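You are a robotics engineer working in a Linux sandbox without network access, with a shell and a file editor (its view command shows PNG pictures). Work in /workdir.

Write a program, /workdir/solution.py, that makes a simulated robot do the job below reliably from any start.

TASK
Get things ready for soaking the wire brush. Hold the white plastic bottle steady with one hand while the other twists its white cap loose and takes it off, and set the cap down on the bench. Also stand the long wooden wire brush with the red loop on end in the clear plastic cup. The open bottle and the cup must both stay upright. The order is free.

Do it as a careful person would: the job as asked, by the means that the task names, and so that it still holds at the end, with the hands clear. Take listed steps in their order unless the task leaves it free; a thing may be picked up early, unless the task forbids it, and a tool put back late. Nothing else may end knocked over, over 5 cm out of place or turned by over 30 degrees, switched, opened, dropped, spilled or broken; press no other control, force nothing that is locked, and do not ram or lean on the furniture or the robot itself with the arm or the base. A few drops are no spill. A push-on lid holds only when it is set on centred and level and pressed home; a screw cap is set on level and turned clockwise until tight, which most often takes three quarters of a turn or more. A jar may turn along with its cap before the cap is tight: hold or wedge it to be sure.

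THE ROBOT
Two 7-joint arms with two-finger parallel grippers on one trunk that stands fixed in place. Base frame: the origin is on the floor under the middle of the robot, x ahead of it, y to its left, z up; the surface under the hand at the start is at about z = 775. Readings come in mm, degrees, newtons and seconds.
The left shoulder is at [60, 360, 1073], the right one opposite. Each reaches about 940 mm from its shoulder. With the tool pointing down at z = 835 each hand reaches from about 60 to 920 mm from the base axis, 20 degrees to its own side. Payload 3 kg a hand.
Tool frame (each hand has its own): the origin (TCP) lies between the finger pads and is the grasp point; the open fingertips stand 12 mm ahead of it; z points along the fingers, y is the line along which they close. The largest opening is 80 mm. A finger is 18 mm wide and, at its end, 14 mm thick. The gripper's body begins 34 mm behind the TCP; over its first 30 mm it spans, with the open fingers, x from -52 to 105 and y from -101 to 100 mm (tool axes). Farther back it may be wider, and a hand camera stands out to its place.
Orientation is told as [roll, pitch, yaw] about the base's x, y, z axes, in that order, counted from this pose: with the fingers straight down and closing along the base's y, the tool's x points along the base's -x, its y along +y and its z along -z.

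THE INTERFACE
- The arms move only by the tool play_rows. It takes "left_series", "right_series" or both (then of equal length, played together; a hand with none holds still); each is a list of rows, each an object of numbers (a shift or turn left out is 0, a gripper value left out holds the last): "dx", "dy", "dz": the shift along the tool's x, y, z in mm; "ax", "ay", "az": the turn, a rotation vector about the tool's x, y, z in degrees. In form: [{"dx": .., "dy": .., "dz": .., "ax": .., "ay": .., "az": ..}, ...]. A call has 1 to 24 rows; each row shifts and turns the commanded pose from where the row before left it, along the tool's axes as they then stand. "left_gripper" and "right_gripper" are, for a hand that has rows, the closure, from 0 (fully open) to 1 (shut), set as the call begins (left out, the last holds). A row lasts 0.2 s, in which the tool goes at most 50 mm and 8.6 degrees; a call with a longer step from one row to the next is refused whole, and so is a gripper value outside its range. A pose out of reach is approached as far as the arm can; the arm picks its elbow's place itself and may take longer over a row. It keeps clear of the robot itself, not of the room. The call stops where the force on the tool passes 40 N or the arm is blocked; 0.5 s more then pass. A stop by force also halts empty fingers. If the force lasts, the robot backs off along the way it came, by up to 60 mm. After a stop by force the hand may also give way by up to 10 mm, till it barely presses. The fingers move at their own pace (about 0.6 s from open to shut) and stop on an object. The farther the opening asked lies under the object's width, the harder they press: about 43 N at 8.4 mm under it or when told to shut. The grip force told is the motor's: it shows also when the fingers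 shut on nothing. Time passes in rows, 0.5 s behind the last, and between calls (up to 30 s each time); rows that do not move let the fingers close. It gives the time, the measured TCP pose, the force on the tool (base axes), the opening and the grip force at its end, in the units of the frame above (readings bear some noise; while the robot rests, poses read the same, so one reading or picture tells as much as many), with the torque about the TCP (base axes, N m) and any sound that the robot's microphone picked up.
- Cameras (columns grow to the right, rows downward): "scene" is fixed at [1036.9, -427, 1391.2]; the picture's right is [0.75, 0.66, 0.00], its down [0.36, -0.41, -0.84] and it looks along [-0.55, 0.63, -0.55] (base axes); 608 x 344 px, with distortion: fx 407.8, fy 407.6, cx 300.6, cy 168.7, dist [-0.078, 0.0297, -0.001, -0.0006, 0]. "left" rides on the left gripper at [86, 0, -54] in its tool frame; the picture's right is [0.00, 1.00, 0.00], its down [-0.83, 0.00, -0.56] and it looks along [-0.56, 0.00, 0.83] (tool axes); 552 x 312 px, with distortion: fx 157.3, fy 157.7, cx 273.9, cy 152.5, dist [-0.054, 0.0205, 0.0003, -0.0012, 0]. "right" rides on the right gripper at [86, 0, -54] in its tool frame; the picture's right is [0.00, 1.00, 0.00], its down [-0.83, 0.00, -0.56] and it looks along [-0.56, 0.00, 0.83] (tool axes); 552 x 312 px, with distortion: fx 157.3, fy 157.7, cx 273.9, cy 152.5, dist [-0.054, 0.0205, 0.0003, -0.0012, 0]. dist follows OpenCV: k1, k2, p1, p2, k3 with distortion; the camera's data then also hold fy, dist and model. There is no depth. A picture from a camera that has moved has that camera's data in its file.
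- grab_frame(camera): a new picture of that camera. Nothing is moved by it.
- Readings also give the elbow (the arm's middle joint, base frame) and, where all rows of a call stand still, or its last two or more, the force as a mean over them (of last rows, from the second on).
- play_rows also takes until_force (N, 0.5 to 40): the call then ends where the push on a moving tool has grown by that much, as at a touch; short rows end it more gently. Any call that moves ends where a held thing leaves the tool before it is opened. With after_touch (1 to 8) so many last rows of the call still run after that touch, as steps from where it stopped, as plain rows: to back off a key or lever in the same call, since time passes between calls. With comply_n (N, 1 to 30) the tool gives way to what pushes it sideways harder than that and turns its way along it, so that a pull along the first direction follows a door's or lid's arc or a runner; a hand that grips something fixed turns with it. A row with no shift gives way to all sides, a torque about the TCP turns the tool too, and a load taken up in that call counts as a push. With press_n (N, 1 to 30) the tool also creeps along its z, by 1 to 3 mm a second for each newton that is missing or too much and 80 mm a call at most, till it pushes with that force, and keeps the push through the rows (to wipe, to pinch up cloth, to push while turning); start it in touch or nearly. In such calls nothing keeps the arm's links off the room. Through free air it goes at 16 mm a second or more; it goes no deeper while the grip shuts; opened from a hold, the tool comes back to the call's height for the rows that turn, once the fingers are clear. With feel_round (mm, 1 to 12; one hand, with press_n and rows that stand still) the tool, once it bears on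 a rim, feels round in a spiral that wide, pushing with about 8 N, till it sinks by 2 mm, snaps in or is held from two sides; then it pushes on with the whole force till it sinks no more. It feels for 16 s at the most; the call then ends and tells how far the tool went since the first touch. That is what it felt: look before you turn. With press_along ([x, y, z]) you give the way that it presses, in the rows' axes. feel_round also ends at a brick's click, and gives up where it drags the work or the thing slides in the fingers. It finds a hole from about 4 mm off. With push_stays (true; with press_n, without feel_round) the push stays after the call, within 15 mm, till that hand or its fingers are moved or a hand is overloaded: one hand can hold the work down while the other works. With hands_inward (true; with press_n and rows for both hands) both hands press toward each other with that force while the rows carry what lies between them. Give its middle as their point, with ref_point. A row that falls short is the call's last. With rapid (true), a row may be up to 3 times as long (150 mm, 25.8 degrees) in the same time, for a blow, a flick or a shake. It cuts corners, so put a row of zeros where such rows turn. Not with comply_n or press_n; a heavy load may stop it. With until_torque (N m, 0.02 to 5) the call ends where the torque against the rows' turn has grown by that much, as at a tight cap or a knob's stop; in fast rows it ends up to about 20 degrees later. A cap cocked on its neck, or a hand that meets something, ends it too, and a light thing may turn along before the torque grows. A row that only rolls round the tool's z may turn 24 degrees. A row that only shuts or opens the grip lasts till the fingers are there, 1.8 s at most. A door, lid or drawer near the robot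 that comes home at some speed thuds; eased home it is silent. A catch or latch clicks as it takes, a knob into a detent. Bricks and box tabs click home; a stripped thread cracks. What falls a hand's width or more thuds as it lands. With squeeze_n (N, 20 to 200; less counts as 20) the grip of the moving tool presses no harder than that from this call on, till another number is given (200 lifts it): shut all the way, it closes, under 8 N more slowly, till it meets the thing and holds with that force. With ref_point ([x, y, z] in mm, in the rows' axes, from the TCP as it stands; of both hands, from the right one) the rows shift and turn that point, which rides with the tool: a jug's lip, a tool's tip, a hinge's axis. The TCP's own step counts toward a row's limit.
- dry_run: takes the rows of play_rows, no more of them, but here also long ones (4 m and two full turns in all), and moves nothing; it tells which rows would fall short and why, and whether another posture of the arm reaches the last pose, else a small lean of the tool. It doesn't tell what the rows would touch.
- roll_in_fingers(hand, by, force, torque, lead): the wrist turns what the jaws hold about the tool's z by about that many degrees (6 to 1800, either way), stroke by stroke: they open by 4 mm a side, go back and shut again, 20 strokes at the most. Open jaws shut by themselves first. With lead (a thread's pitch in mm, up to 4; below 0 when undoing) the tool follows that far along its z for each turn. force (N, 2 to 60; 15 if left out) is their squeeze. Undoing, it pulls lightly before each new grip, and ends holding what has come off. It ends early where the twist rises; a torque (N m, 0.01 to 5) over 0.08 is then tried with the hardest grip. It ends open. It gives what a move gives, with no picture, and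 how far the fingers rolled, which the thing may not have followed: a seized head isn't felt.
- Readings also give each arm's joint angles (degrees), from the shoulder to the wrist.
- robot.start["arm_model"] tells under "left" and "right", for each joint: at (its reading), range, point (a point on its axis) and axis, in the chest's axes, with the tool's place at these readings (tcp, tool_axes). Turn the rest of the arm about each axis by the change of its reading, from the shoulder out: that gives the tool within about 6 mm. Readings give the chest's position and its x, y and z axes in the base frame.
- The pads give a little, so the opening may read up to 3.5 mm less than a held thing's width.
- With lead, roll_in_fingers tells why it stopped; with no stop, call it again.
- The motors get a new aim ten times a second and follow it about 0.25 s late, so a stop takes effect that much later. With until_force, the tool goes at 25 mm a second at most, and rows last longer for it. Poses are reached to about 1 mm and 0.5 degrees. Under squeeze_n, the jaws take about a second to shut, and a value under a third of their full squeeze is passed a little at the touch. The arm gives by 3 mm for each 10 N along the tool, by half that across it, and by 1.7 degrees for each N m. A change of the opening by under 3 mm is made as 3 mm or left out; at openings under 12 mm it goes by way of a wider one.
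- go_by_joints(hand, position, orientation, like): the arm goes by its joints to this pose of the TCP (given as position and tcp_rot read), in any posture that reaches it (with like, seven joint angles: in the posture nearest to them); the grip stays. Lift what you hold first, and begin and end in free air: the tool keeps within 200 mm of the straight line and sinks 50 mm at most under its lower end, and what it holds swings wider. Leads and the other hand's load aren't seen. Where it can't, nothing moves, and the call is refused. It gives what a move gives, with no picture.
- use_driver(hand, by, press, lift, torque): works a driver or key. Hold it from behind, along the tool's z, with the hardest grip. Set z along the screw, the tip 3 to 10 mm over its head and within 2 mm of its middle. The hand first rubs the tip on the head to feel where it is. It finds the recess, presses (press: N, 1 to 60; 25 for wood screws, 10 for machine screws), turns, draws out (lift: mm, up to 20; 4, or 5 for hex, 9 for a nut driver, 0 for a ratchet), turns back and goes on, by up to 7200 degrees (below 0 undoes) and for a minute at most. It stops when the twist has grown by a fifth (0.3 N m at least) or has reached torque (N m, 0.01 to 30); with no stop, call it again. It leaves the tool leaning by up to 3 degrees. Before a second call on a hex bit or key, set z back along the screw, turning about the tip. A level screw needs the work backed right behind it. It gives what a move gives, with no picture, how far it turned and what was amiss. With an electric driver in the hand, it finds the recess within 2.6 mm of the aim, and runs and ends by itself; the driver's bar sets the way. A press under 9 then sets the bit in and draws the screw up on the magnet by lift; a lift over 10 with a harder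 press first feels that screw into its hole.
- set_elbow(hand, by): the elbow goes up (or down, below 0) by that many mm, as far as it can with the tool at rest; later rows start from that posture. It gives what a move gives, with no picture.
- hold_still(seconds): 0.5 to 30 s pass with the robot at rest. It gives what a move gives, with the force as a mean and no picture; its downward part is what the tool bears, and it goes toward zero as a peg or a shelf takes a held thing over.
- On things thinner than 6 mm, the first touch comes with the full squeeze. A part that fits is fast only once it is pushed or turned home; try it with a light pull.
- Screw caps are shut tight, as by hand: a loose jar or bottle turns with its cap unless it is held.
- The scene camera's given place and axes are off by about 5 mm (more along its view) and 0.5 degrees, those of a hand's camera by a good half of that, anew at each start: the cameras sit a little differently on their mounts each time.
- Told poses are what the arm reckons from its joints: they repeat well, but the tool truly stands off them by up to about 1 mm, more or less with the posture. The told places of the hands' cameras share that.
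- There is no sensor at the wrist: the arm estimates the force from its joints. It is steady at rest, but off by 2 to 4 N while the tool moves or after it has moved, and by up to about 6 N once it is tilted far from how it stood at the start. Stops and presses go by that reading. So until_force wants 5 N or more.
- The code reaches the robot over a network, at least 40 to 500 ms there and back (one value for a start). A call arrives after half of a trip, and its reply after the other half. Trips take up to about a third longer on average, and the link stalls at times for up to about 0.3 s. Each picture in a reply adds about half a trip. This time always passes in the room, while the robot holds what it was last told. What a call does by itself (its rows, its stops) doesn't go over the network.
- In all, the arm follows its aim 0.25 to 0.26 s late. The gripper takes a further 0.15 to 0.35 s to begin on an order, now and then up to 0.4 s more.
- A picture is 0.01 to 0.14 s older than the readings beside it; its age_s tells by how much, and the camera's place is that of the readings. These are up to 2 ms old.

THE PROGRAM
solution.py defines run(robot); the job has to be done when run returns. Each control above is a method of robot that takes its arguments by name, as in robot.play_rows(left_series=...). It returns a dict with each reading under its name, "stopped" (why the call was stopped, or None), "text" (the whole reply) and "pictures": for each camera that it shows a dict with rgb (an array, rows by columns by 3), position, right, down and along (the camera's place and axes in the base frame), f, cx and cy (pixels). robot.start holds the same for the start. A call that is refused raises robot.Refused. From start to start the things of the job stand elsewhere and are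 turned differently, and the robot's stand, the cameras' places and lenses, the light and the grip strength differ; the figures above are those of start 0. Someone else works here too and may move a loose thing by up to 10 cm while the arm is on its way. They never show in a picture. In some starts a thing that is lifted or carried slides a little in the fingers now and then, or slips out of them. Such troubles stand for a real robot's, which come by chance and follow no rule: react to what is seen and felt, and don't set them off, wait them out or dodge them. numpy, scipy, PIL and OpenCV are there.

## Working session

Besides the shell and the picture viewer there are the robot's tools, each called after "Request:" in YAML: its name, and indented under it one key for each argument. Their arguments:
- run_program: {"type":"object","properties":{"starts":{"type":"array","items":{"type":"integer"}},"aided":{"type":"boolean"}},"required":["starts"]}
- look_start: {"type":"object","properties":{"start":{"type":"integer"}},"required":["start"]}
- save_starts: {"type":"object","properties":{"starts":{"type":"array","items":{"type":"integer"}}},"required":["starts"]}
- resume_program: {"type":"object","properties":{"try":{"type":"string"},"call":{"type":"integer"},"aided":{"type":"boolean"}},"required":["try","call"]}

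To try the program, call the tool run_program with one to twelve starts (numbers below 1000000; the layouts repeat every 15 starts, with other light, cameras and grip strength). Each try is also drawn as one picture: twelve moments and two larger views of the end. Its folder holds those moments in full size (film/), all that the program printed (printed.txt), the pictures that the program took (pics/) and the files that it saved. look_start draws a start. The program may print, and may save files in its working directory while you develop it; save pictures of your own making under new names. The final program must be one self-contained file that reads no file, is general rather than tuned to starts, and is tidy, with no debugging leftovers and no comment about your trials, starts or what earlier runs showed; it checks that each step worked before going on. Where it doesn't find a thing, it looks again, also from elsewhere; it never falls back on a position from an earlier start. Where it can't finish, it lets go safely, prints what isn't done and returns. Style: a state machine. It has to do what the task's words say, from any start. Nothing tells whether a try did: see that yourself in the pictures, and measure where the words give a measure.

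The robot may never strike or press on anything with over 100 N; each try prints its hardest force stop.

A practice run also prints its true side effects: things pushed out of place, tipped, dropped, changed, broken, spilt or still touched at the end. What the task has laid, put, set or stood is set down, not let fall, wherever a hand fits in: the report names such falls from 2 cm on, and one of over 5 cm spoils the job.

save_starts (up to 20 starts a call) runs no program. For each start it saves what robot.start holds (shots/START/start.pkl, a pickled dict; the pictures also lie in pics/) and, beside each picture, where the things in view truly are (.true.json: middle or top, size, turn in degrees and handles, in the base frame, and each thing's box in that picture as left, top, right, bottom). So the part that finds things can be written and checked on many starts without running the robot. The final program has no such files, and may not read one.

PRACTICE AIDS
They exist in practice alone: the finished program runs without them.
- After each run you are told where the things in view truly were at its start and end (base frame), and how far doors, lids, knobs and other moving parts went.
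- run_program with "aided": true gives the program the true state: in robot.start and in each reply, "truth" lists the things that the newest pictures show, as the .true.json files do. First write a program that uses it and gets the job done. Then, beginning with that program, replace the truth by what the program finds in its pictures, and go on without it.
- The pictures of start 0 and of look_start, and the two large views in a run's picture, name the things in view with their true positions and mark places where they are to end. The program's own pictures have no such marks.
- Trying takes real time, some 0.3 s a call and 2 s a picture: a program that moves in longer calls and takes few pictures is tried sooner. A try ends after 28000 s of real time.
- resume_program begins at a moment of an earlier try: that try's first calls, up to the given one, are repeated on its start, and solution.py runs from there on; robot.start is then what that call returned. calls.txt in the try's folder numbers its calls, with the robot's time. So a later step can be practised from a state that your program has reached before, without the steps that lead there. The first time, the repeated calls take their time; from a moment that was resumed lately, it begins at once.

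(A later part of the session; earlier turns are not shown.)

```bash
cd /workdir && wc -l src/*.py && cat dev/build.sh && cat tmp/plan_all.py && cat dev/sim.py && cat tmp/bad.py tmp/c7.py
```

```text
   83 src/10_geometry.py
  145 src/20_view.py
   94 src/30_round.py
  128 src/40_brush.py
  225 src/50_room.py
  106 src/60_arm.py
  484 src/65_plan.py
  194 src/70_hand.py
  551 src/80_job.py
 2010 total
#!/bin/bash
# build.sh [extra files...]
cd /workdir; cat src/*.py "$@" > solution.py; python -m py_compile solution.py && wc -l solution.py; rm -rf __pycache__
exec(open('/workdir/dev/draw.py').read().split("if __na"+"me__")[0])
def first(g):
    return next(iter(g),None)
def options(sc,home):
    j=Job.__new__(Job); j.scene=sc; j.arms=ARMS
    for n,(st,plans) in enumerate(j.ways_to_get_brush()):
        yield {'TAKE_BRUSH':'take','PUSH_BRUSH':'push','DRAG_BRUSH':'drag','TAKE_CAP':'cap','MOVE_BOTTLE':'bottle'}[st.name],n,plans
def brush_plan(sc,out):
    home=sc.bottle_home
    for step in range(5):
      t=time.time()
      for kind,n,plans in options(sc,home):
        r=first(plans)
        if r is None: continue
        T=f'#{n}[{time.time()-t:.0f}s]'
        if kind[:4]=='take':
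            g=compose(inverse(r.poses[-1]),sc.brush); fl=int(g.R[0,0]<0)
            out.append(f"  {kind}@{held_at(g):.0f}f{fl}{T} {desc(r)}"); return True
        if kind=='cap':
            c=first(cap_routes(sc,r.arm,r.poses[1],r.postures[1])); out.append(f'  cap{T}')
            if not c: return False
            sc=sc.changed(cap=at_height(c.poses[-1].p,BENCH))
        elif kind=='bottle':
            to=at_height(r.poses[-1].p,BENCH); out.append(f'  bottle{distance(to,home):.0f}{T}'); sc=sc.changed(bottle=to)
        else:
            b=DBG[id(r.poses)]; at=place(inverse(sc.brush),r.poses[2].p)[0]
            out.append(f"  {kind}@{at:.0f}{T} op={r.opening} {(b.p-sc.brush.p).round()} {angle_between(b.R,sc.brush.R):.0f}deg {desc(r)}"); sc=sc.changed(brush=b)
        break
      else:
        out.append(f"  NONE[{time.time()-t:.0f}s]"); return False
def bottle_plan(sc,out):
    t=time.time(); home=sc.bottle; sc=sc.changed(bottle_home=home)
    hold=first(hold_routes(sc,ARMS,10))
    if not hold:
        m=first(room_making_routes(sc,ARMS,hold_routes))
        if m:
            to=at_height(m.poses[-1].p,BENCH); out.append(f"  move{distance(to,home):.0f} to {to[:2]}"); sc=sc.changed(bottle=to); hold=first(hold_routes(sc,ARMS,10))
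        else: hold=first(hold_routes(sc,ARMS,4)); out.append('  tight')
    if not hold: out.append('  NO-OPENING'); return sc
    tw=first(twist_routes(sc,ARMS,hold)); c=first(cap_routes(sc,tw.arm,raised(tw.poses[-1],CAP_LIFT),tw.postures[-1]))
    q=tw.arm.solve(stacked([raised(tw.poses[-1],CAP_LIFT)]),tw.postures[-1][None],10)[0][0]; e=first(exit_routes(sc,hold.arm,hold.poses[1],hold.postures[1],tw.arm.spheres(q,33)))
    out.append(f"  exit{e and (e.poses[1].p-e.poses[0].p)[:2].round()}m{e and round(e.merit)}".replace(' ',''))
    out.append(f"  hold[{time.time()-t:.0f}s] {desc(hold)} twist m={tw.merit:.0f} cap {c and c.poses[-1].p[:2]}")
    return sc.changed(cap=c and at_height(c.poses[-1].p,BENCH))
if __name__=='__main__':
  for k in map(int,sys.argv[1:]):
    sc=ideal_scene(k); out=[f"== {k} {LAY[k]}"]; sc=bottle_plan(sc,out); brush_plan(sc,out)
    print('\n'.join(out),flush=True)
# sim.py part parts kind n [cases] : the whole job on ideal scenes, plans only
exec(open('/workdir/dev/mc.py').read().split("if __name__=='__ma"+"in__':\n    part")[0])
class FakeHand:
    def __init__(s,arm): s.arm=arm; s.side=arm.side; s.load=None; s.parked=False
    def at(s,pose,q): s.pose=pose; s.posture=s.arm.solve(stacked([pose]),q[None],10)[0][0]
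def simulate(sc,cap_off=False,verbose=False,hook=None):
    j=Job.__new__(Job); j.hands={a.side:FakeHand(a) for a in ARMS}; j.arms=ARMS; j.scene=sc
    j.cap_off=j.cap_set_down=cap_off; j.visits=Counter(); j.failures=Counter(); j.holder=None; out=[]
    for _ in range(20):
        t=time.time(); st=j.choose(); sc=j.scene; p=getattr(j,'plan',None); T=f'[{time.time()-t:.0f}]' if time.time()-t>10 else ''
        if st in (State.FINISH,State.CLEAR_HANDS):
            hs=[h for h in j.hands.values() if h.load and not h.parked]
            if not hs: break
            h=hs[0]; h.parked=True; h.at(Pose(np.array([400.,SIDE[h.side]*480,1180]),DOWN),np.array(Hand.REST_POSTURE,float)); out.append('park'); continue
        j.visits[st]+=1; n=st.name.lower(); r=p[1] if n=='pass_brush' else p; h=j.hands[r.arm.side]
        if verbose: print(n,desc(r))
        if n.startswith(('move_','return_')): w=n.split('_')[1]; sc=sc.moved(w,sc.foot(w)+r.poses[-2].p-r.poses[-3].p); n+=f'{distance(sc.foot(w),sc.home(w)):.0f}'
        elif n=='hold_bottle':
            tw=first(twist_routes(sc,ARMS,r)); h=j.hands[tw.arm.side]; h.load='cap'; h.at(raised(tw.poses[-1],CAP_LIFT),tw.postures[-1]); j.cap_off=True
            if not first(exit_routes(sc,r.arm,r.poses[1],r.postures[1],tw.arm.spheres(h.posture,33))): n+='(noexit)'
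        elif n=='set_cap_down': sc=sc.changed(cap=at_height(r.poses[-1].p,BENCH)); h.load=None; j.cap_set_down=True
        elif n=='take_cap': sc=sc.changed(cap=None); h.load='cap'; h.at(r.poses[1],r.postures[1])
        elif n in('push_brush','drag_brush'): sc=sc.changed(brush=DBG[id(r.poses)])
        elif n=='take_brush': h.grip=compose(inverse(r.poses[-1]),sc.brush); h.load='brush'; h.at(r.poses[1],r.postures[1]); sc=sc.changed(brush=None); n+=f'@{held_at(h.grip):.0f}'
        elif n=='pass_brush':
            g=j.other(h); h.grip=compose(inverse(r.poses[-1]),compose(p[0].poses[-3],g.grip)); h.load='brush'; g.load=None; h.at(r.poses[-1],r.postures[-1]); h.parked=False
        elif n=='stand_brush':
            b=compose(r.poses[-2],h.grip); h.load=None; lean=-b.R[:,0]*[1,1,0]; lean/=np.linalg.norm(lean); R=turn(np.cross(UP,lean),5)@b.R; tip=place(b,BRUSH_TIP)
            sc=sc.changed(brush_in_cup=Pose(tip-R@BRUSH_TIP,R))
        elif n=='lay_brush_down': b=compose(r.poses[-1],h.grip); h.load=None; sc=sc.changed(brush=Pose(at_height(b.p,BENCH),turn('z',direction(b))))
        if not h.load: h.parked=False
        j.scene=sc; out.append(n.replace('_brush','').replace('_bottle','').replace('set_cap_down','cap')+T)
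    sc=j.scene
    return bool(sc.brush_in_cup and sc.cap is not None and not sc.astray("bottle") and not sc.astray("cup")),out,sc
def case(kind,i,base={}):
    k=i%15; rnd=np.random.default_rng(i)
    if kind in('drop','brush'):
        if k not in base: base[k]=bottle_plan(ideal_scene(k),[])
        return moved(base[k],'brush',rnd,kind),True
    if kind=='plain': return ideal_scene(k),False
    if kind=='latecup':
        if k not in base: base[k]=bottle_plan(ideal_scene(k),[])
        return moved(base[k],'cup',rnd,kind),True
    return moved(ideal_scene(k),kind,rnd,kind),False
if __name__=='__main__':
    part,parts,kind,n=int(sys.argv[1]),int(sys.argv[2]),sys.argv[3],int(sys.argv[4])
    for i in map(int,sys.argv[5:]) if sys.argv[5:] else range(n):
        if i%15%parts!=part: continue
        sc,off=case(kind,i)
        if sc is None: continue
        t=time.time(); ok,out,_=simulate(sc,off); print(i,i%15,'OK ' if ok else 'BAD',f'{time.time()-t:.0f}s',*out,flush=True)
exec(open('/workdir/dev/sim.py').read().split("\nif __name__=='__ma"+"in__':")[0])
C=[('brush',i) for i in (51,89,18,39,48,58,61,63,69,78)]+[('drop',11),('drop',19),('drop',31),('cup',0),('cup',3),('real',108)]
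def bad(k,i):
    if k=='real':
        s=ideal_scene(3); return s.changed(brush=Pose(np.array([897,-83,775.]),turn('z',2)),cap=np.array([520,30,775.])),True
    s=load_case(k,i); return s,s.cap is not None
if __name__=='__main__':
  for k,i in C[int(sys.argv[1])::2]:
    t=time.time(); ok,out,_=simulate(*bad(k,i)); print(k,i,i%15,'OK ' if ok else 'BAD',f'{time.time()-t:.0f}s',*out,flush=True)
exec(open('/workdir/dev/sim.py').read().split("\nif __name__=='__ma"+"in__':")[0])
exec(open('/workdir/dev/replay.py').read())
for run in ('runs/038_start121','runs/038_start129'):
    sc=scene_at(run,-1); print(simulate(sc,True,True)[:2])
sc=scene_at('runs/038_start125',-1); sc.bottle_home=np.array([410.5,-99.2,775]); print(simulate(sc,True,True)[:2])
```

```bash
cd /workdir && cat src/65_plan.py
```

```text
# ---------------------------------------------------------------- planning

HIGH, HIGH_WITH_BRUSH = 1100.0, 1180.0  # heights from which a hand may swing round freely
OVER_ALL_THINGS, LIFT = 950.0, 185.0  # LIFT takes a thing from the bench to that height
HOLD_HEIGHT, HOLD_TILT, HOLD_SHORT = 868.0, 20.0, 8.0
CAP_GRIP_HEIGHT, CAP_BELOW_TCP, CAP_LIFT = 934.0, 14.0, 35.0
STROKE = 70.0
CAP_OPENING, BRUSH_OPENING, PASS_OPENING = 48.0, 42.0, 56.0
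BRUSH_LEAN = 14.0
# places along the brush where the fingers close square
BUTT, LOOP_GRIP, BARE_STICK, HEAD = -103.0, -68.5, (14, 3, -8, 30), (60, 72, 84)

# lead holds the poses by which the hand gets to the first of the others; without any it swings there
Route = namedtuple("Route", "arm opening poses postures merit lead", defaults=[()])


def between(a, b, share):
    swing = Rotation.from_matrix(a.R.T @ b.R).as_rotvec()
    return Pose(a.p + share * (b.p - a.p), a.R @ Rotation.from_rotvec(share * swing).as_matrix())


def stacked(poses):
    return Pose(np.array([pose.p for pose in poses]), np.array([pose.R for pose in poses]))


def sphere_gaps(middles, radii, others):
    """For each row of spheres, the least gap to the other spheres."""
    gaps = np.full(middles.shape[:-1], np.inf)
    for radius in np.unique(others[:, 3]):
        tree = cKDTree(others[others[:, 3] == radius, :3])
        gaps = np.minimum(gaps, tree.query(middles, distance_upper_bound=radius + 130)[0] - radius)
    return (gaps - radii).min(-1)


def room_round(scene, middles, radii, skip, other, lowest=BENCH + 8):
    """For each row of spheres, the least gap to the things and to the other arm; -1 if they get too low."""
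    gaps = (scene.clearance(middles, skip) - radii).min(-1)
    if other is not None:
        gaps = np.minimum(gaps, sphere_gaps(middles, radii, other))
    return np.where((middles[..., 2] - radii).min(-1) > lowest, gaps, -1)


def room_for_hand(scene, tools, gap, skip=(), other=None):
    bulk, tips = (part[:, :3] @ tools.R.transpose(0, 2, 1) + tools.p[:, None]
                  for part in (HAND_BODY, hand_fingers(gap)))
    return np.minimum(room_round(scene, bulk, HAND_BODY[:, 3], skip, other),
                      room_round(scene, tips, 0, {*skip, "brush"}, other, lowest=0))


def find_routes(scene, arms, paths, gap, skip=(), least=5.0, height=HIGH, posture=None, other=None, limit=240):
    """Yield routes along these (merit, poses) paths that are free and in reach, the better ones first.

    A route begins at a gate at the given height, or else from a given posture. The fingers may
    touch the bench and the brush, and the hand the things named in skip; other holds the spheres
    of the other arm.
    """
    def follow(arm, chosen):
        ways = [poses if posture is not None else [arm.gate(poses[0], height), *poses] for _, poses in chosen]
        seeds = arm.seeds if posture is None else np.atleast_2d(posture)
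        q, good, steps = np.tile(seeds, (len(ways), 1)), np.arange(len(ways) * len(seeds)), 40
        room, leeway, postures = np.full(len(q), 30.0), np.full(len(q), 30.0), []
        for leg, share in [(0, 0)] + list(itertools.product(range(len(ways[0]) - 1), (0.25, 0.5, 0.75, 1))):
            tools = stacked([between(way[leg], way[leg + 1], share) for way in ways])
            which = good // len(seeds)
            q[good], reached = arm.solve(Pose(tools.p[which], tools.R[which]), q[good], steps)
            room[good] = np.minimum.reduce([room[good], room_for_hand(scene, tools, gap, skip, other)[which],
                                            room_round(scene, arm.links(q[good]), arm.RADII, skip, other)])
            leeway[good] = np.minimum(leeway[good], arm.leeway(q[good]))
            good, steps = good[reached & (room[good] > least) & (leeway[good] > least_leeway)], 8
            if not len(good):
                return []
            if share in (0, 1):
                postures.append(q.copy())
        elbow = arm.links(q[good])[:, 0, 2]
        merits = room[good] + 0.6 * leeway[good] + np.minimum(elbow - 1250, 0) / 15
        best = {i // len(seeds): (i, merit) for merit, i in sorted(zip(merits, good))}
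        return [Route(arm, gap, ways[k], [at[i] for at in postures], merit + chosen[k][0])
                for k, (i, merit) in best.items()]

    if not paths:
        return
    least_leeway = np.clip(0.6 * least, 5, 9)
    room = room_for_hand(scene, stacked([poses[-1] for _, poses in paths]), gap, skip, other)
    order = np.argsort([-merit - min(gap, 30) for (merit, _), gap in zip(paths, room)])
    queues = [[paths[i] for i in order if room[i] > least and all(arm.slack(pose) > 8 for pose in paths[i][1])][:limit]
              for arm in arms]
    for first in range(0, limit, 24):
        routes = [route for arm, queue in zip(arms, queues) if queue[first:]
                  for route in follow(arm, queue[first:first + 24])]
        yield from sorted(routes, key=lambda route: -route.merit)[:6]


def pointing_down(yaw):
    return turn("z", yaw) @ DOWN


def yaw_of(pose):
    """The heading of a tool whose fingers close level."""
    return np.degrees(np.arctan2(-pose.R[0, 1], pose.R[1, 1]))


def watch_routes(scene, arm, start, posture, target, shapes):
    """Routes to poses from which the camera sees a target while the other arm takes these shapes in turn."""
    paths = []
    for spot, height, yaw in itertools.product(square_grid(target, 320, 80), (1090, 1200), range(-90, 91, 45)):
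        pose = Pose(at_height(spot, height), pointing_down(yaw))
        camera = place(pose, HAND_CAMERA)
        back, aside, below = (target - camera) @ pose.R * [-1, 1, 1]
        if 0.1 * below < back < 0.85 * below and abs(aside) < below and arm.slack(pose) > 20:
            paths.append((-0.15 * np.linalg.norm(target - camera) - 0.1 * abs(yaw), [start, pose], camera))
    sight = np.linspace([camera for _, _, camera in paths], target, 14, axis=1)[:, :-2]
    first, later = (np.minimum(sphere_gaps(sight, 0, np.vstack(part)), 70) for part in (shapes[:2], shapes[1:]))
    first = np.minimum(first, 60 + scene.clearance(sight).min(1))
    paths = [(merit + (a + b) / 2, poses) for (merit, poses, _), a, b in zip(paths, first, later) if a > 10]
    return find_routes(scene, [arm], paths, 80, least=25, posture=posture, other=np.vstack(shapes))


# ---------------------------------------------------------------- planning for the bottle

def hold_path(bottle, yaw):
    """Poses that bring the fingers round the bottle's body from the side, the camera underneath."""
    ahead = heading(yaw)
    hold = Pose(at_height(bottle, HOLD_HEIGHT) - HOLD_SHORT * ahead, turn("z", yaw) @ turn("y", HOLD_TILT - 90) @ DOWN)
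    return [shifted(hold, up * UP - back * ahead) for up, back in ((55, 80), (0, 30), (0, 0))]


def twist_path(bottle, yaw):
    """Poses over the cap and at the beginning and end of a stroke round it."""
    cap = at_height(bottle, CAP_GRIP_HEIGHT)
    begin, end = (Pose(cap, pointing_down(yaw + way * STROKE / 2)) for way in (-1, 1))
    return [raised(begin, 45), begin, end]


def cap_routes(scene, arm, start, posture, least=12):
    """Routes that carry the cap from a pose in the air to a bare spot where it is in nothing's way."""
    scene = scene.changed(cap=None)
    spots = square_grid(BENCH_MIDDLE, BENCH_SPAN, 20)
    bare = np.minimum.reduce([scene.room.bare_round(spots), scene.clearance(spots + 10 * UP),
                              *(scene.off_way_home(name, spots) - 40 for name in ("bottle", "cup"))])
    merits = 0.4 * np.minimum(bare, 60) - 0.1 * np.linalg.norm(spots - at_height(start.p, BENCH), axis=1)
    if scene.brush is not None:
        merits += 0.25 * np.minimum(cKDTree(place(scene.brush, BRUSH_SHAPE)).query(spots)[0], 200)
    paths = []
    for i, swing in itertools.product(np.flatnonzero(bare > 34), range(-150, 151, 15)):
        down = Pose(spots[i] + CAP_BELOW_TCP * UP, turn("z", swing) @ start.R)
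        paths.append((merits[i] - 0.03 * abs(swing), [start, Pose(at_height(down.p, start.p[2]), down.R), down]))
    return find_routes(scene, [arm], paths, CAP_OPENING, (), least, posture=posture, limit=720)


def cap_taking_routes(scene, arms):
    """Routes that take the cap up from the bench."""
    takes = [Pose(scene.cap + (CAP_BELOW_TCP + 1) * UP, pointing_down(yaw)) for yaw in range(-180, 180, 15)]
    return find_routes(scene, arms, [(0, [raised(take, LIFT), take]) for take in takes], PASS_OPENING, {"cap"}, 8)


def twist_routes(scene, arms, hold):
    """Routes on which the other hand twists the cap."""
    paths = [(0, twist_path(scene.bottle, yaw_of(hold.poses[-1]) + flip)) for flip in (0, 180)]
    return find_routes(scene, [arm for arm in arms if arm is not hold.arm], paths, CAP_OPENING, {"bottle"}, least=0,
                       other=np.vstack([hold.arm.spheres(posture, 76) for posture in hold.postures[1:]]))


def hold_routes(scene, arms, least):
    """Routes for holding the bottle that leave the other hand room to twist its cap."""
    paths = [(0, hold_path(scene.bottle, yaw)) for yaw in range(-110, 111, 5)]
    holds = itertools.islice(find_routes(scene, arms, paths, 80, {"bottle"}, least), 8)
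    return (hold for hold in holds if any(twist_routes(scene, arms, hold)))


def exit_routes(scene, arm, start, posture, other):
    """Routes that bring a hand up into free air past the other arm."""
    gates = [Pose(at_height(spot, HIGH), start.R) for spot in square_grid(start.p, 240, 60)]
    paths = [(-0.03 * distance(gate.p, start.p), [start, gate]) for gate in gates]
    return find_routes(scene, [arm], paths, 80, least=0, posture=posture, other=other)


# ---------------------------------------------------------------- planning to shift the bottle or the cup

def top_grasps(name, yaw, tilt):
    """Tool poses, from a foot at the origin, that take the bottle by its top or the cup by the wall under its rim."""
    R = pointing_down(yaw) @ turn("y", tilt)
    if name == "bottle":
        return [Pose((CAP_GRIP_HEIGHT - 1 - BENCH) * UP, R)]
    return [Pose(100 * UP + 37.5 * out, turn(np.cross(UP, out), 5) @ R) for out in (R[:, 1], -R[:, 1])]


def shift_routes(scene, arms, name, to, tilts=(0,), least=8):
    """Routes that take the bottle or the cup from above and carry it just over the bench."""
    line = np.linspace(scene.foot(name), to, 12) + 12 * UP
    gaps = scene.clearance(line, {name})
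    if scene.room.bare_round(line[-1:])[0] < 44 or gaps[-1] < 44 or gaps.min() < min(gaps[0] - 1, 44):
        return iter(())
    paths = []
    for yaw, tilt in itertools.product(range(-180, 180, 15), tilts):
        for grasp in top_grasps(name, yaw, tilt):
            take, put = shifted(grasp, scene.foot(name)), shifted(grasp, to)
            paths.append((-0.03 * abs(yaw) - 0.3 * abs(tilt), [raised(take, 70), take, put, raised(put, 70)]))
    return find_routes(scene, arms, paths, CAP_OPENING, {name}, least)


def room_making_routes(scene, arms, name, routes_in):
    """Yield routes that carry a thing to where routes_in(scene, arms, least) finds a way on, the nearest first."""
    for radius, count, least in ((33, 12, 18), (33, 24, 14), (65, 14, 18), (100, 18, 18), (145, 24, 16), (200, 24, 14)):
        found = []
        for foot in scene.home(name) + ring(radius, 0, count):
            for route in itertools.islice(shift_routes(scene, arms, name, foot), 1):
                for next_route in itertools.islice(routes_in(scene.moved(name, foot), arms, least), 1):
                    found.append(route._replace(merit=next_route.merit))
        yield from sorted(found, key=lambda route: -route.merit)


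def homing_routes(scene, arms, name):
    """Yield routes that carry a thing back to where it stood, or else near it."""
    feet = scene.home(name) + np.vstack([np.zeros(3), ring(15, 0, 8), ring(30, 0, 12)])
    for least, foot in itertools.product((14, 8, 3), feet):
        yield from shift_routes(scene, arms, name, foot, (0, -15, 15, -30, 30), least)


# ---------------------------------------------------------------- planning for the brush

def stick_point(along):
    """The middle of what the fingers close on at a place along the brush."""
    return np.array([along, np.interp(along, (-100, -85, -64, -30, 35, 50), (0.5, -4.5, -4.5, 3, 3, -7)), 8.0])


def by_loop_end(grip):
    """Whether the fingers are at the loop end of the brush; grip is the brush's pose in the tool frame."""
    return inverse(grip).p[0] < -45


def grasp_at(along, tilt, flip=0, skew=0, roll=0):
    """The tool pose, in the brush's frame, that takes it across its stick.

    The fingers lean toward the bristles by tilt; without flip the camera is on that side.
    """
    return Pose(stick_point(along), turn("z", skew) @ turn("x", roll) @ turn("y", -tilt) @ pointing_down(180 + flip))


def fingers_reach(R, opening, way):
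    """How far the fingertips stand out from the TCP in a direction."""
    x, y, z = way @ R
    return 9 * abs(x) + (opening / 2 + 14) * abs(y) + max(12 * z, -8 * z)


def over_bench(pose, opening, gap):
    """A pose in the lying brush's frame, raised or lowered until the fingertips keep this gap from the bench."""
    return Pose(at_height(pose.p, gap + fingers_reach(pose.R, opening, -UP)), pose.R)


def grasp_table(alongs, skews, tilts, best_tilt=0, rolls=(0,)):
    """For each place along the lying brush and each skew, grasps in its frame with their merits."""
    return {(along, skew): [(-0.8 * abs(skew) - 0.1 * abs(along - alongs[0]) - 0.2 * abs(tilt - best_tilt) - abs(roll),
                             over_bench(grasp_at(along, tilt, flip, skew, roll), BRUSH_OPENING, 1.2))
                            for tilt, flip, roll in itertools.product(tilts, (0, 180), rolls)]
            for along, skew in itertools.product(alongs, skews)}


STANDING_GRASPS = grasp_table((LOOP_GRIP,), (0, -4, 4, -8, 8), range(-8, 27, 2), best_tilt=18)
PASSING_GRASPS = grasp_table(BARE_STICK + HEAD, (0, -6, 6, -12, 12), range(-40, 41, 4))
DRAGGING_GRASPS = grasp_table((14, -8, 30, *HEAD, LOOP_GRIP, BUTT), (0, -8, 8), range(-42, 43, 6), rolls=(0, -7, 7))


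def turned_about(pose, pivot, degrees):
    return Pose(pivot + turn("z", degrees) @ (pose.p - pivot), turn("z", degrees) @ pose.R)


def at_brush(brush, pose):
    """Place a pose that is given in the frame of a brush lying face up; for an overturned one it is mirrored."""
    if not is_overturned(brush):
        return compose(brush, pose)
    mirror = np.array([1, -1, 1])
    return compose(compose(brush, inverse(OVERTURNED)), Pose(mirror * pose.p, np.outer(mirror, mirror) * pose.R))


def slid(brush, slide):
    """The lying brush after a slide that is given in the same way."""
    return compose(at_brush(brush, slide), OVERTURNED if is_overturned(brush) else IDENTITY)


def lie_in(grip):
    """How a held brush comes to lie when the fingers point down."""
    return OVERTURNED if grip.R[2, 2] > 0.5 else IDENTITY


def room_round_brush(scene, brush):
    return scene.clearance(place(brush, BRUSH_SHAPE), {"brush"}).min()


def moves_freely(scene, end):
    """Whether the lying brush gets to this pose without being any more hemmed in on the way than it is."""
    shapes = np.array([place(between(scene.brush, end, share), BRUSH_SHAPE) for share in np.linspace(0, 1, 5)])
    crowding = np.maximum(8 - scene.clearance(shapes, {"brush"}), 0).sum(1)
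    return crowding.max() < 1.2 * crowding[0] + 3


def grasp_routes(scene, arms, table, least):
    """Routes that bring the fingers round the lying brush, which has room to turn square between them."""
    brush, paths = scene.brush, []
    for (along, skew), grasps in table.items():
        if moves_freely(scene, slid(brush, turned_about(IDENTITY, stick_point(along), skew))):
            placed = ((merit, at_brush(brush, grasp)) for merit, grasp in grasps)
            paths += [(merit, [raised(grasp, LIFT), grasp]) for merit, grasp in placed]
    return find_routes(scene, arms, paths, BRUSH_OPENING, (), least)


def carry_routes(scene, arm, grip, paths, least, start=None, posture=None):
    """Yield routes that bring the held brush to these paths.

    From a given start it is carried just over the things, turned either way round; else it is swung there high up.
    """
    scene, ways = scene.changed(brush=None), []
    if start is None:
        yield from find_routes(scene, [arm], paths, BRUSH_OPENING, (), least, HIGH_WITH_BRUSH, limit=480)
        return
    shape = np.vstack([HAND_BODY[:, :3], place(grip, BRUSH_SHAPE)])
    for merit, poses in paths:
        nearer = (yaw_of(poses[0]) - yaw_of(start) + 180) % 360 - 180
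        for swing in [swing for swing in (nearer, nearer - np.copysign(360, nearer)) if abs(swing) < 300]:
            lead, unturned = [start], turned_about(poses[0], poses[0].p, -swing)
            for share in (1 / 3, 2 / 3):
                p, R = between(start, unturned, share)
                height = OVER_ALL_THINGS - (shape @ R[2]).min()
                lead.append(arm.gate(Pose(at_height(p, height), turn("z", share * swing) @ R), height))
            ways.append((merit - 0.03 * abs(swing), lead + poses))
    for route in find_routes(scene, [arm], ways, BRUSH_OPENING, (), least, posture=posture, limit=480):
        yield route._replace(lead=route.poses[1:4], poses=[route.poses[3], *route.poses[3:]],
                             postures=[route.postures[3], *route.postures[3:]])


def stand_path(cup, grip, yaw, lean_to):
    """Poses that lower the brush, held as grip tells, into the cup, leaning, and then draw the hand back."""
    along = grip.R[:, 0]
    across = np.cross([0, 1, 0], along) / np.linalg.norm(np.cross([0, 1, 0], along))
    upright = np.c_[-UP, heading(yaw), heading(yaw - 90)] @ np.c_[along, across, np.cross(along, across)].T
    R = turn(heading(yaw + lean_to + 90), BRUSH_LEAN) @ upright
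    tip = at_height(cup, BENCH + 5) - 7 * heading(yaw + lean_to)
    inside = Pose(tip - R @ place(grip, BRUSH_TIP), R)
    return [raised(inside, 170), raised(inside, 130), inside, shifted(inside, -60 * R[:, 2])]


def stand_routes(scene, arm, grip, least, *start):
    """Routes that stand the brush in the cup, by preference leaning away from a bottle that has to go home."""
    shun, paths = np.zeros(3), []
    if scene.astray("bottle"):
        shun = (scene.bottle + scene.home("bottle")) / 2 - scene.cup
        shun *= 20 / np.linalg.norm(shun)
    for yaw, lean_to in itertools.product(range(-180, 180, 12), range(-135, 181, 45)) if by_loop_end(grip) else ():
        merit = -0.15 * min(abs(lean_to), 180 - abs(lean_to)) - shun @ heading(yaw + lean_to)
        paths.append((merit, stand_path(scene.cup, grip, yaw, lean_to)))
    return carry_routes(scene, arm, grip, paths, least, *start)


def lay_routes(scene, arm, grip, *start):
    """Routes that lay the carried brush on a bare part of the bench, as flat as the hand allows."""
    spots = square_grid(BENCH_MIDDLE, 300, 30)
    paths = []
    for spot, yaw in itertools.product(spots[scene.room.bare_round(spots) > 30], range(-180, 180, 30)):
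        flat = Pose(spot, turn("z", yaw))
        laid = compose(flat, lie_in(grip))
        room = min(room_round_brush(scene, laid), scene.room.bare_round(place(laid, BRUSH_SHAPE)).min())
        for slope in (0, 8, 16) * int(room > 20):
            R = turn(flat.R[:, 1], slope) @ laid.R
            down = compose(Pose(place(laid, BRUSH_TIP) - R @ BRUSH_TIP, R), inverse(grip))
            paths.append((0.3 * min(room, 70) - 2 * slope, [raised(down, LIFT), down]))
    return carry_routes(scene, arm, grip, paths, 10, *start)


def pass_plans(scene, giver, taker, grip, least, *start):
    """Yield routes on which one hand offers the brush over the bench and the other takes it by the loop end."""
    side, offers = SIDE[giver.side], []
    for x, rise, swing, slope in itertools.product((540, 620), (10, 60, 110), (60, 90, 120), (0, 20, 40)):
        R = turn("z", side * swing) @ turn("y", slope) @ lie_in(grip).R
        offer = compose(Pose(np.array([x, 0, OVER_ALL_THINGS + rise - R[2] @ BRUSH_TIP]), R), inverse(grip))
        back = shifted(offer, -70 * offer.R[:, 2])
        offers.append((-0.2 * rise, [offer, back, shifted(back, [0, side * 120, 0])]))
    air = scene.changed(brush=None)
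    for offer in itertools.islice(carry_routes(air, giver, grip, offers, 25, *start), 12):
        brush = compose(offer.poses[-3], grip)
        other = np.vstack([giver.spheres(q, BRUSH_OPENING) for q in offer.postures[-3:]])
        grasps = [compose(brush, grasp_at(LOOP_GRIP - 5, tilt)) for tilt in (70, 90, 110)]
        paths = [(-3 * i, [shifted(grasp, -back * grasp.R[:, 2]) for back in (200, 80, 0)])
                 for i, grasp in enumerate(grasps)]
        for take in find_routes(air, [taker], paths, PASS_OPENING, (), 15, HIGH_WITH_BRUSH, other=other):
            held = compose(inverse(take.poses[-1]), brush)
            if any(stand_routes(scene, taker, held, least, *(start and (take.poses[-1], take.postures[-1])))):
                yield offer, take


def take_routes(scene, arms, least):
    """Yield routes that take the lying brush, with the cup at home: by the loop end, else farther on to pass it on."""
    if scene.astray("cup") and scene.off_way_home("cup", place(scene.brush, BRUSH_SHAPE)).min() < 50:
        return
    scene = scene.restored("cup")
    for table in (STANDING_GRASPS, PASSING_GRASPS):
        for route in itertools.islice(grasp_routes(scene, arms, table, least), 6):
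            grip, start = compose(inverse(route.poses[-1]), scene.brush), (route.poses[1], route.postures[1])
            taker = next(arm for arm in arms if arm is not route.arm)
            if any(stand_routes(scene, route.arm, grip, max(least, 11), *start) if by_loop_end(grip)
                   else pass_plans(scene, route.arm, taker, grip, max(least, 11), *start)):
                yield route._replace(merit=route.merit + 10 * by_loop_end(grip))


def slides_freely(scene, end):
    """Whether the lying brush gets to this pose without meeting anything, and lies on bare bench there."""
    return moves_freely(scene, end) and scene.room.bare_round(place(end, [[-40, 0, 0], [40, 0, 0]])).min() > 5


def push_table():
    """Ways to push the brush sideways, in its frame: merit, opening, outcome and (merit, poses) for the hand.

    Spread fingers round its middle steer it. Shut fingers at one end swing it about the other.
    """
    table = []
    for along, edge, opening in ((25, 10, 48), (2, -4, 48), (-84, 7, 0), (-84, -19, 0), (-60, 7, 0), (-60, -18, 0),
                                 (-38, -5, 0), (38, 9, 0), (78, 4, 0), (78, -22, 0)):
        spot, push, touches = np.array([along, edge, 0.0]), np.array([0.0, -np.sign(edge), 0.0]), []
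        for yaw, tilt, roll in itertools.product((90, -90) if opening else range(0, 360, 15), range(-30, 31, 10),
                                                 (0,) if opening else (0, -10, 10, -20, 20)):
            R = turn("z", yaw) @ turn("y", -tilt) @ turn("x", roll) @ DOWN
            touch = over_bench(Pose(spot - fingers_reach(R, opening, push) * push, R), opening, 3.0)
            touches.append((-0.2 * (abs(tilt) + abs(roll)), shifted(touch, -7 * push), touch))
        rates = (0, -0.25, 0.25, -0.5, 0.5) if opening else (np.degrees(-np.sign(edge * along) / (abs(along) + 68)),)
        for way, rate in itertools.product((30, 50, 70, 95), rates):
            outcome = shifted(turned_about(IDENTITY, spot, way * rate), way * push)
            table.append((-way * (0.1 + 0.2 * abs(rate)), opening, outcome, touches))
    return table


PUSHES = push_table()


def push_routes(scene, arms, least, routes_in):
    """Yield routes on which the fingertips push the brush to where routes_in(scene, arms, least) finds a way on."""
    brush, found = scene.brush, []
    for merit, opening, outcome, touches in PUSHES:
        pushed = slid(brush, outcome)
        if not slides_freely(scene, pushed):
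            continue
        paths = [(worth, [at_brush(brush, raised(begin, LIFT)), at_brush(brush, begin), at_brush(pushed, touch)])
                 for worth, begin, touch in touches]
        for route in itertools.islice(find_routes(scene, arms, paths, opening, (), 0.7 * least), 1):
            for take in itertools.islice(routes_in(scene.changed(brush=pushed), arms, least + 3), 1):
                found.append(route._replace(merit=merit + route.merit + take.merit))
    yield from sorted(found, key=lambda route: -route.merit)


def pinch_routes(scene, arms, least):
    return grasp_routes(scene, arms, DRAGGING_GRASPS, least)


def drag_routes(scene, arms, least):
    """Yield routes that pinch the brush anywhere and slide it to where it can be taken, the shortest first."""
    brush, pinches = scene.brush, list(itertools.islice(pinch_routes(scene, arms, least), 12))
    moves = itertools.product(square_grid(0, 120, 30), range(-60, 61, 15)) if pinches else ()
    for shift, swing in sorted(moves, key=lambda move: np.hypot(np.linalg.norm(move[0]), 1.5 * move[1])):
        dragged = shifted(turned_about(brush, brush.p, swing), shift)
        if slides_freely(scene, dragged):
            motion = compose(dragged, inverse(brush))
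            paths = [(merit, [over, pinch, compose(motion, pinch), compose(motion, over)])
                     for _, _, (_, over, pinch), _, merit, _ in pinches]
            for route in itertools.islice(find_routes(scene, arms, paths, BRUSH_OPENING, (), least), 1):
                if any(take_routes(scene.changed(brush=dragged), arms, least + 5)):
                    yield route


def brush_routes(scene, arms, least):
    """Routes that take the brush, or that shift it so that it can be taken."""
    return itertools.chain(take_routes(scene, arms, least), push_routes(scene, arms, least, take_routes),
                           drag_routes(scene, arms, least))


def cup_clearing_routes(scene, arms, least):
    """Yield routes that carry the cup out of the way of a hand that could then shift the brush."""
    cleared = scene.moved("cup", scene.cup - [400, 0, 0])
    shifts = [route for routes in (drag_routes(cleared, arms, least), push_routes(cleared, arms, least, take_routes),
                                   push_routes(cleared, arms, least, pinch_routes))
              for route in itertools.islice(routes, 2)]

    def shifts_in(scene, *_):
        for route in shifts:
            yield from find_routes(scene, [route.arm], [(0, route.poses[1:])], route.opening, (), least)

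    yield from room_making_routes(scene, arms, "cup", shifts_in) if shifts else ()
```

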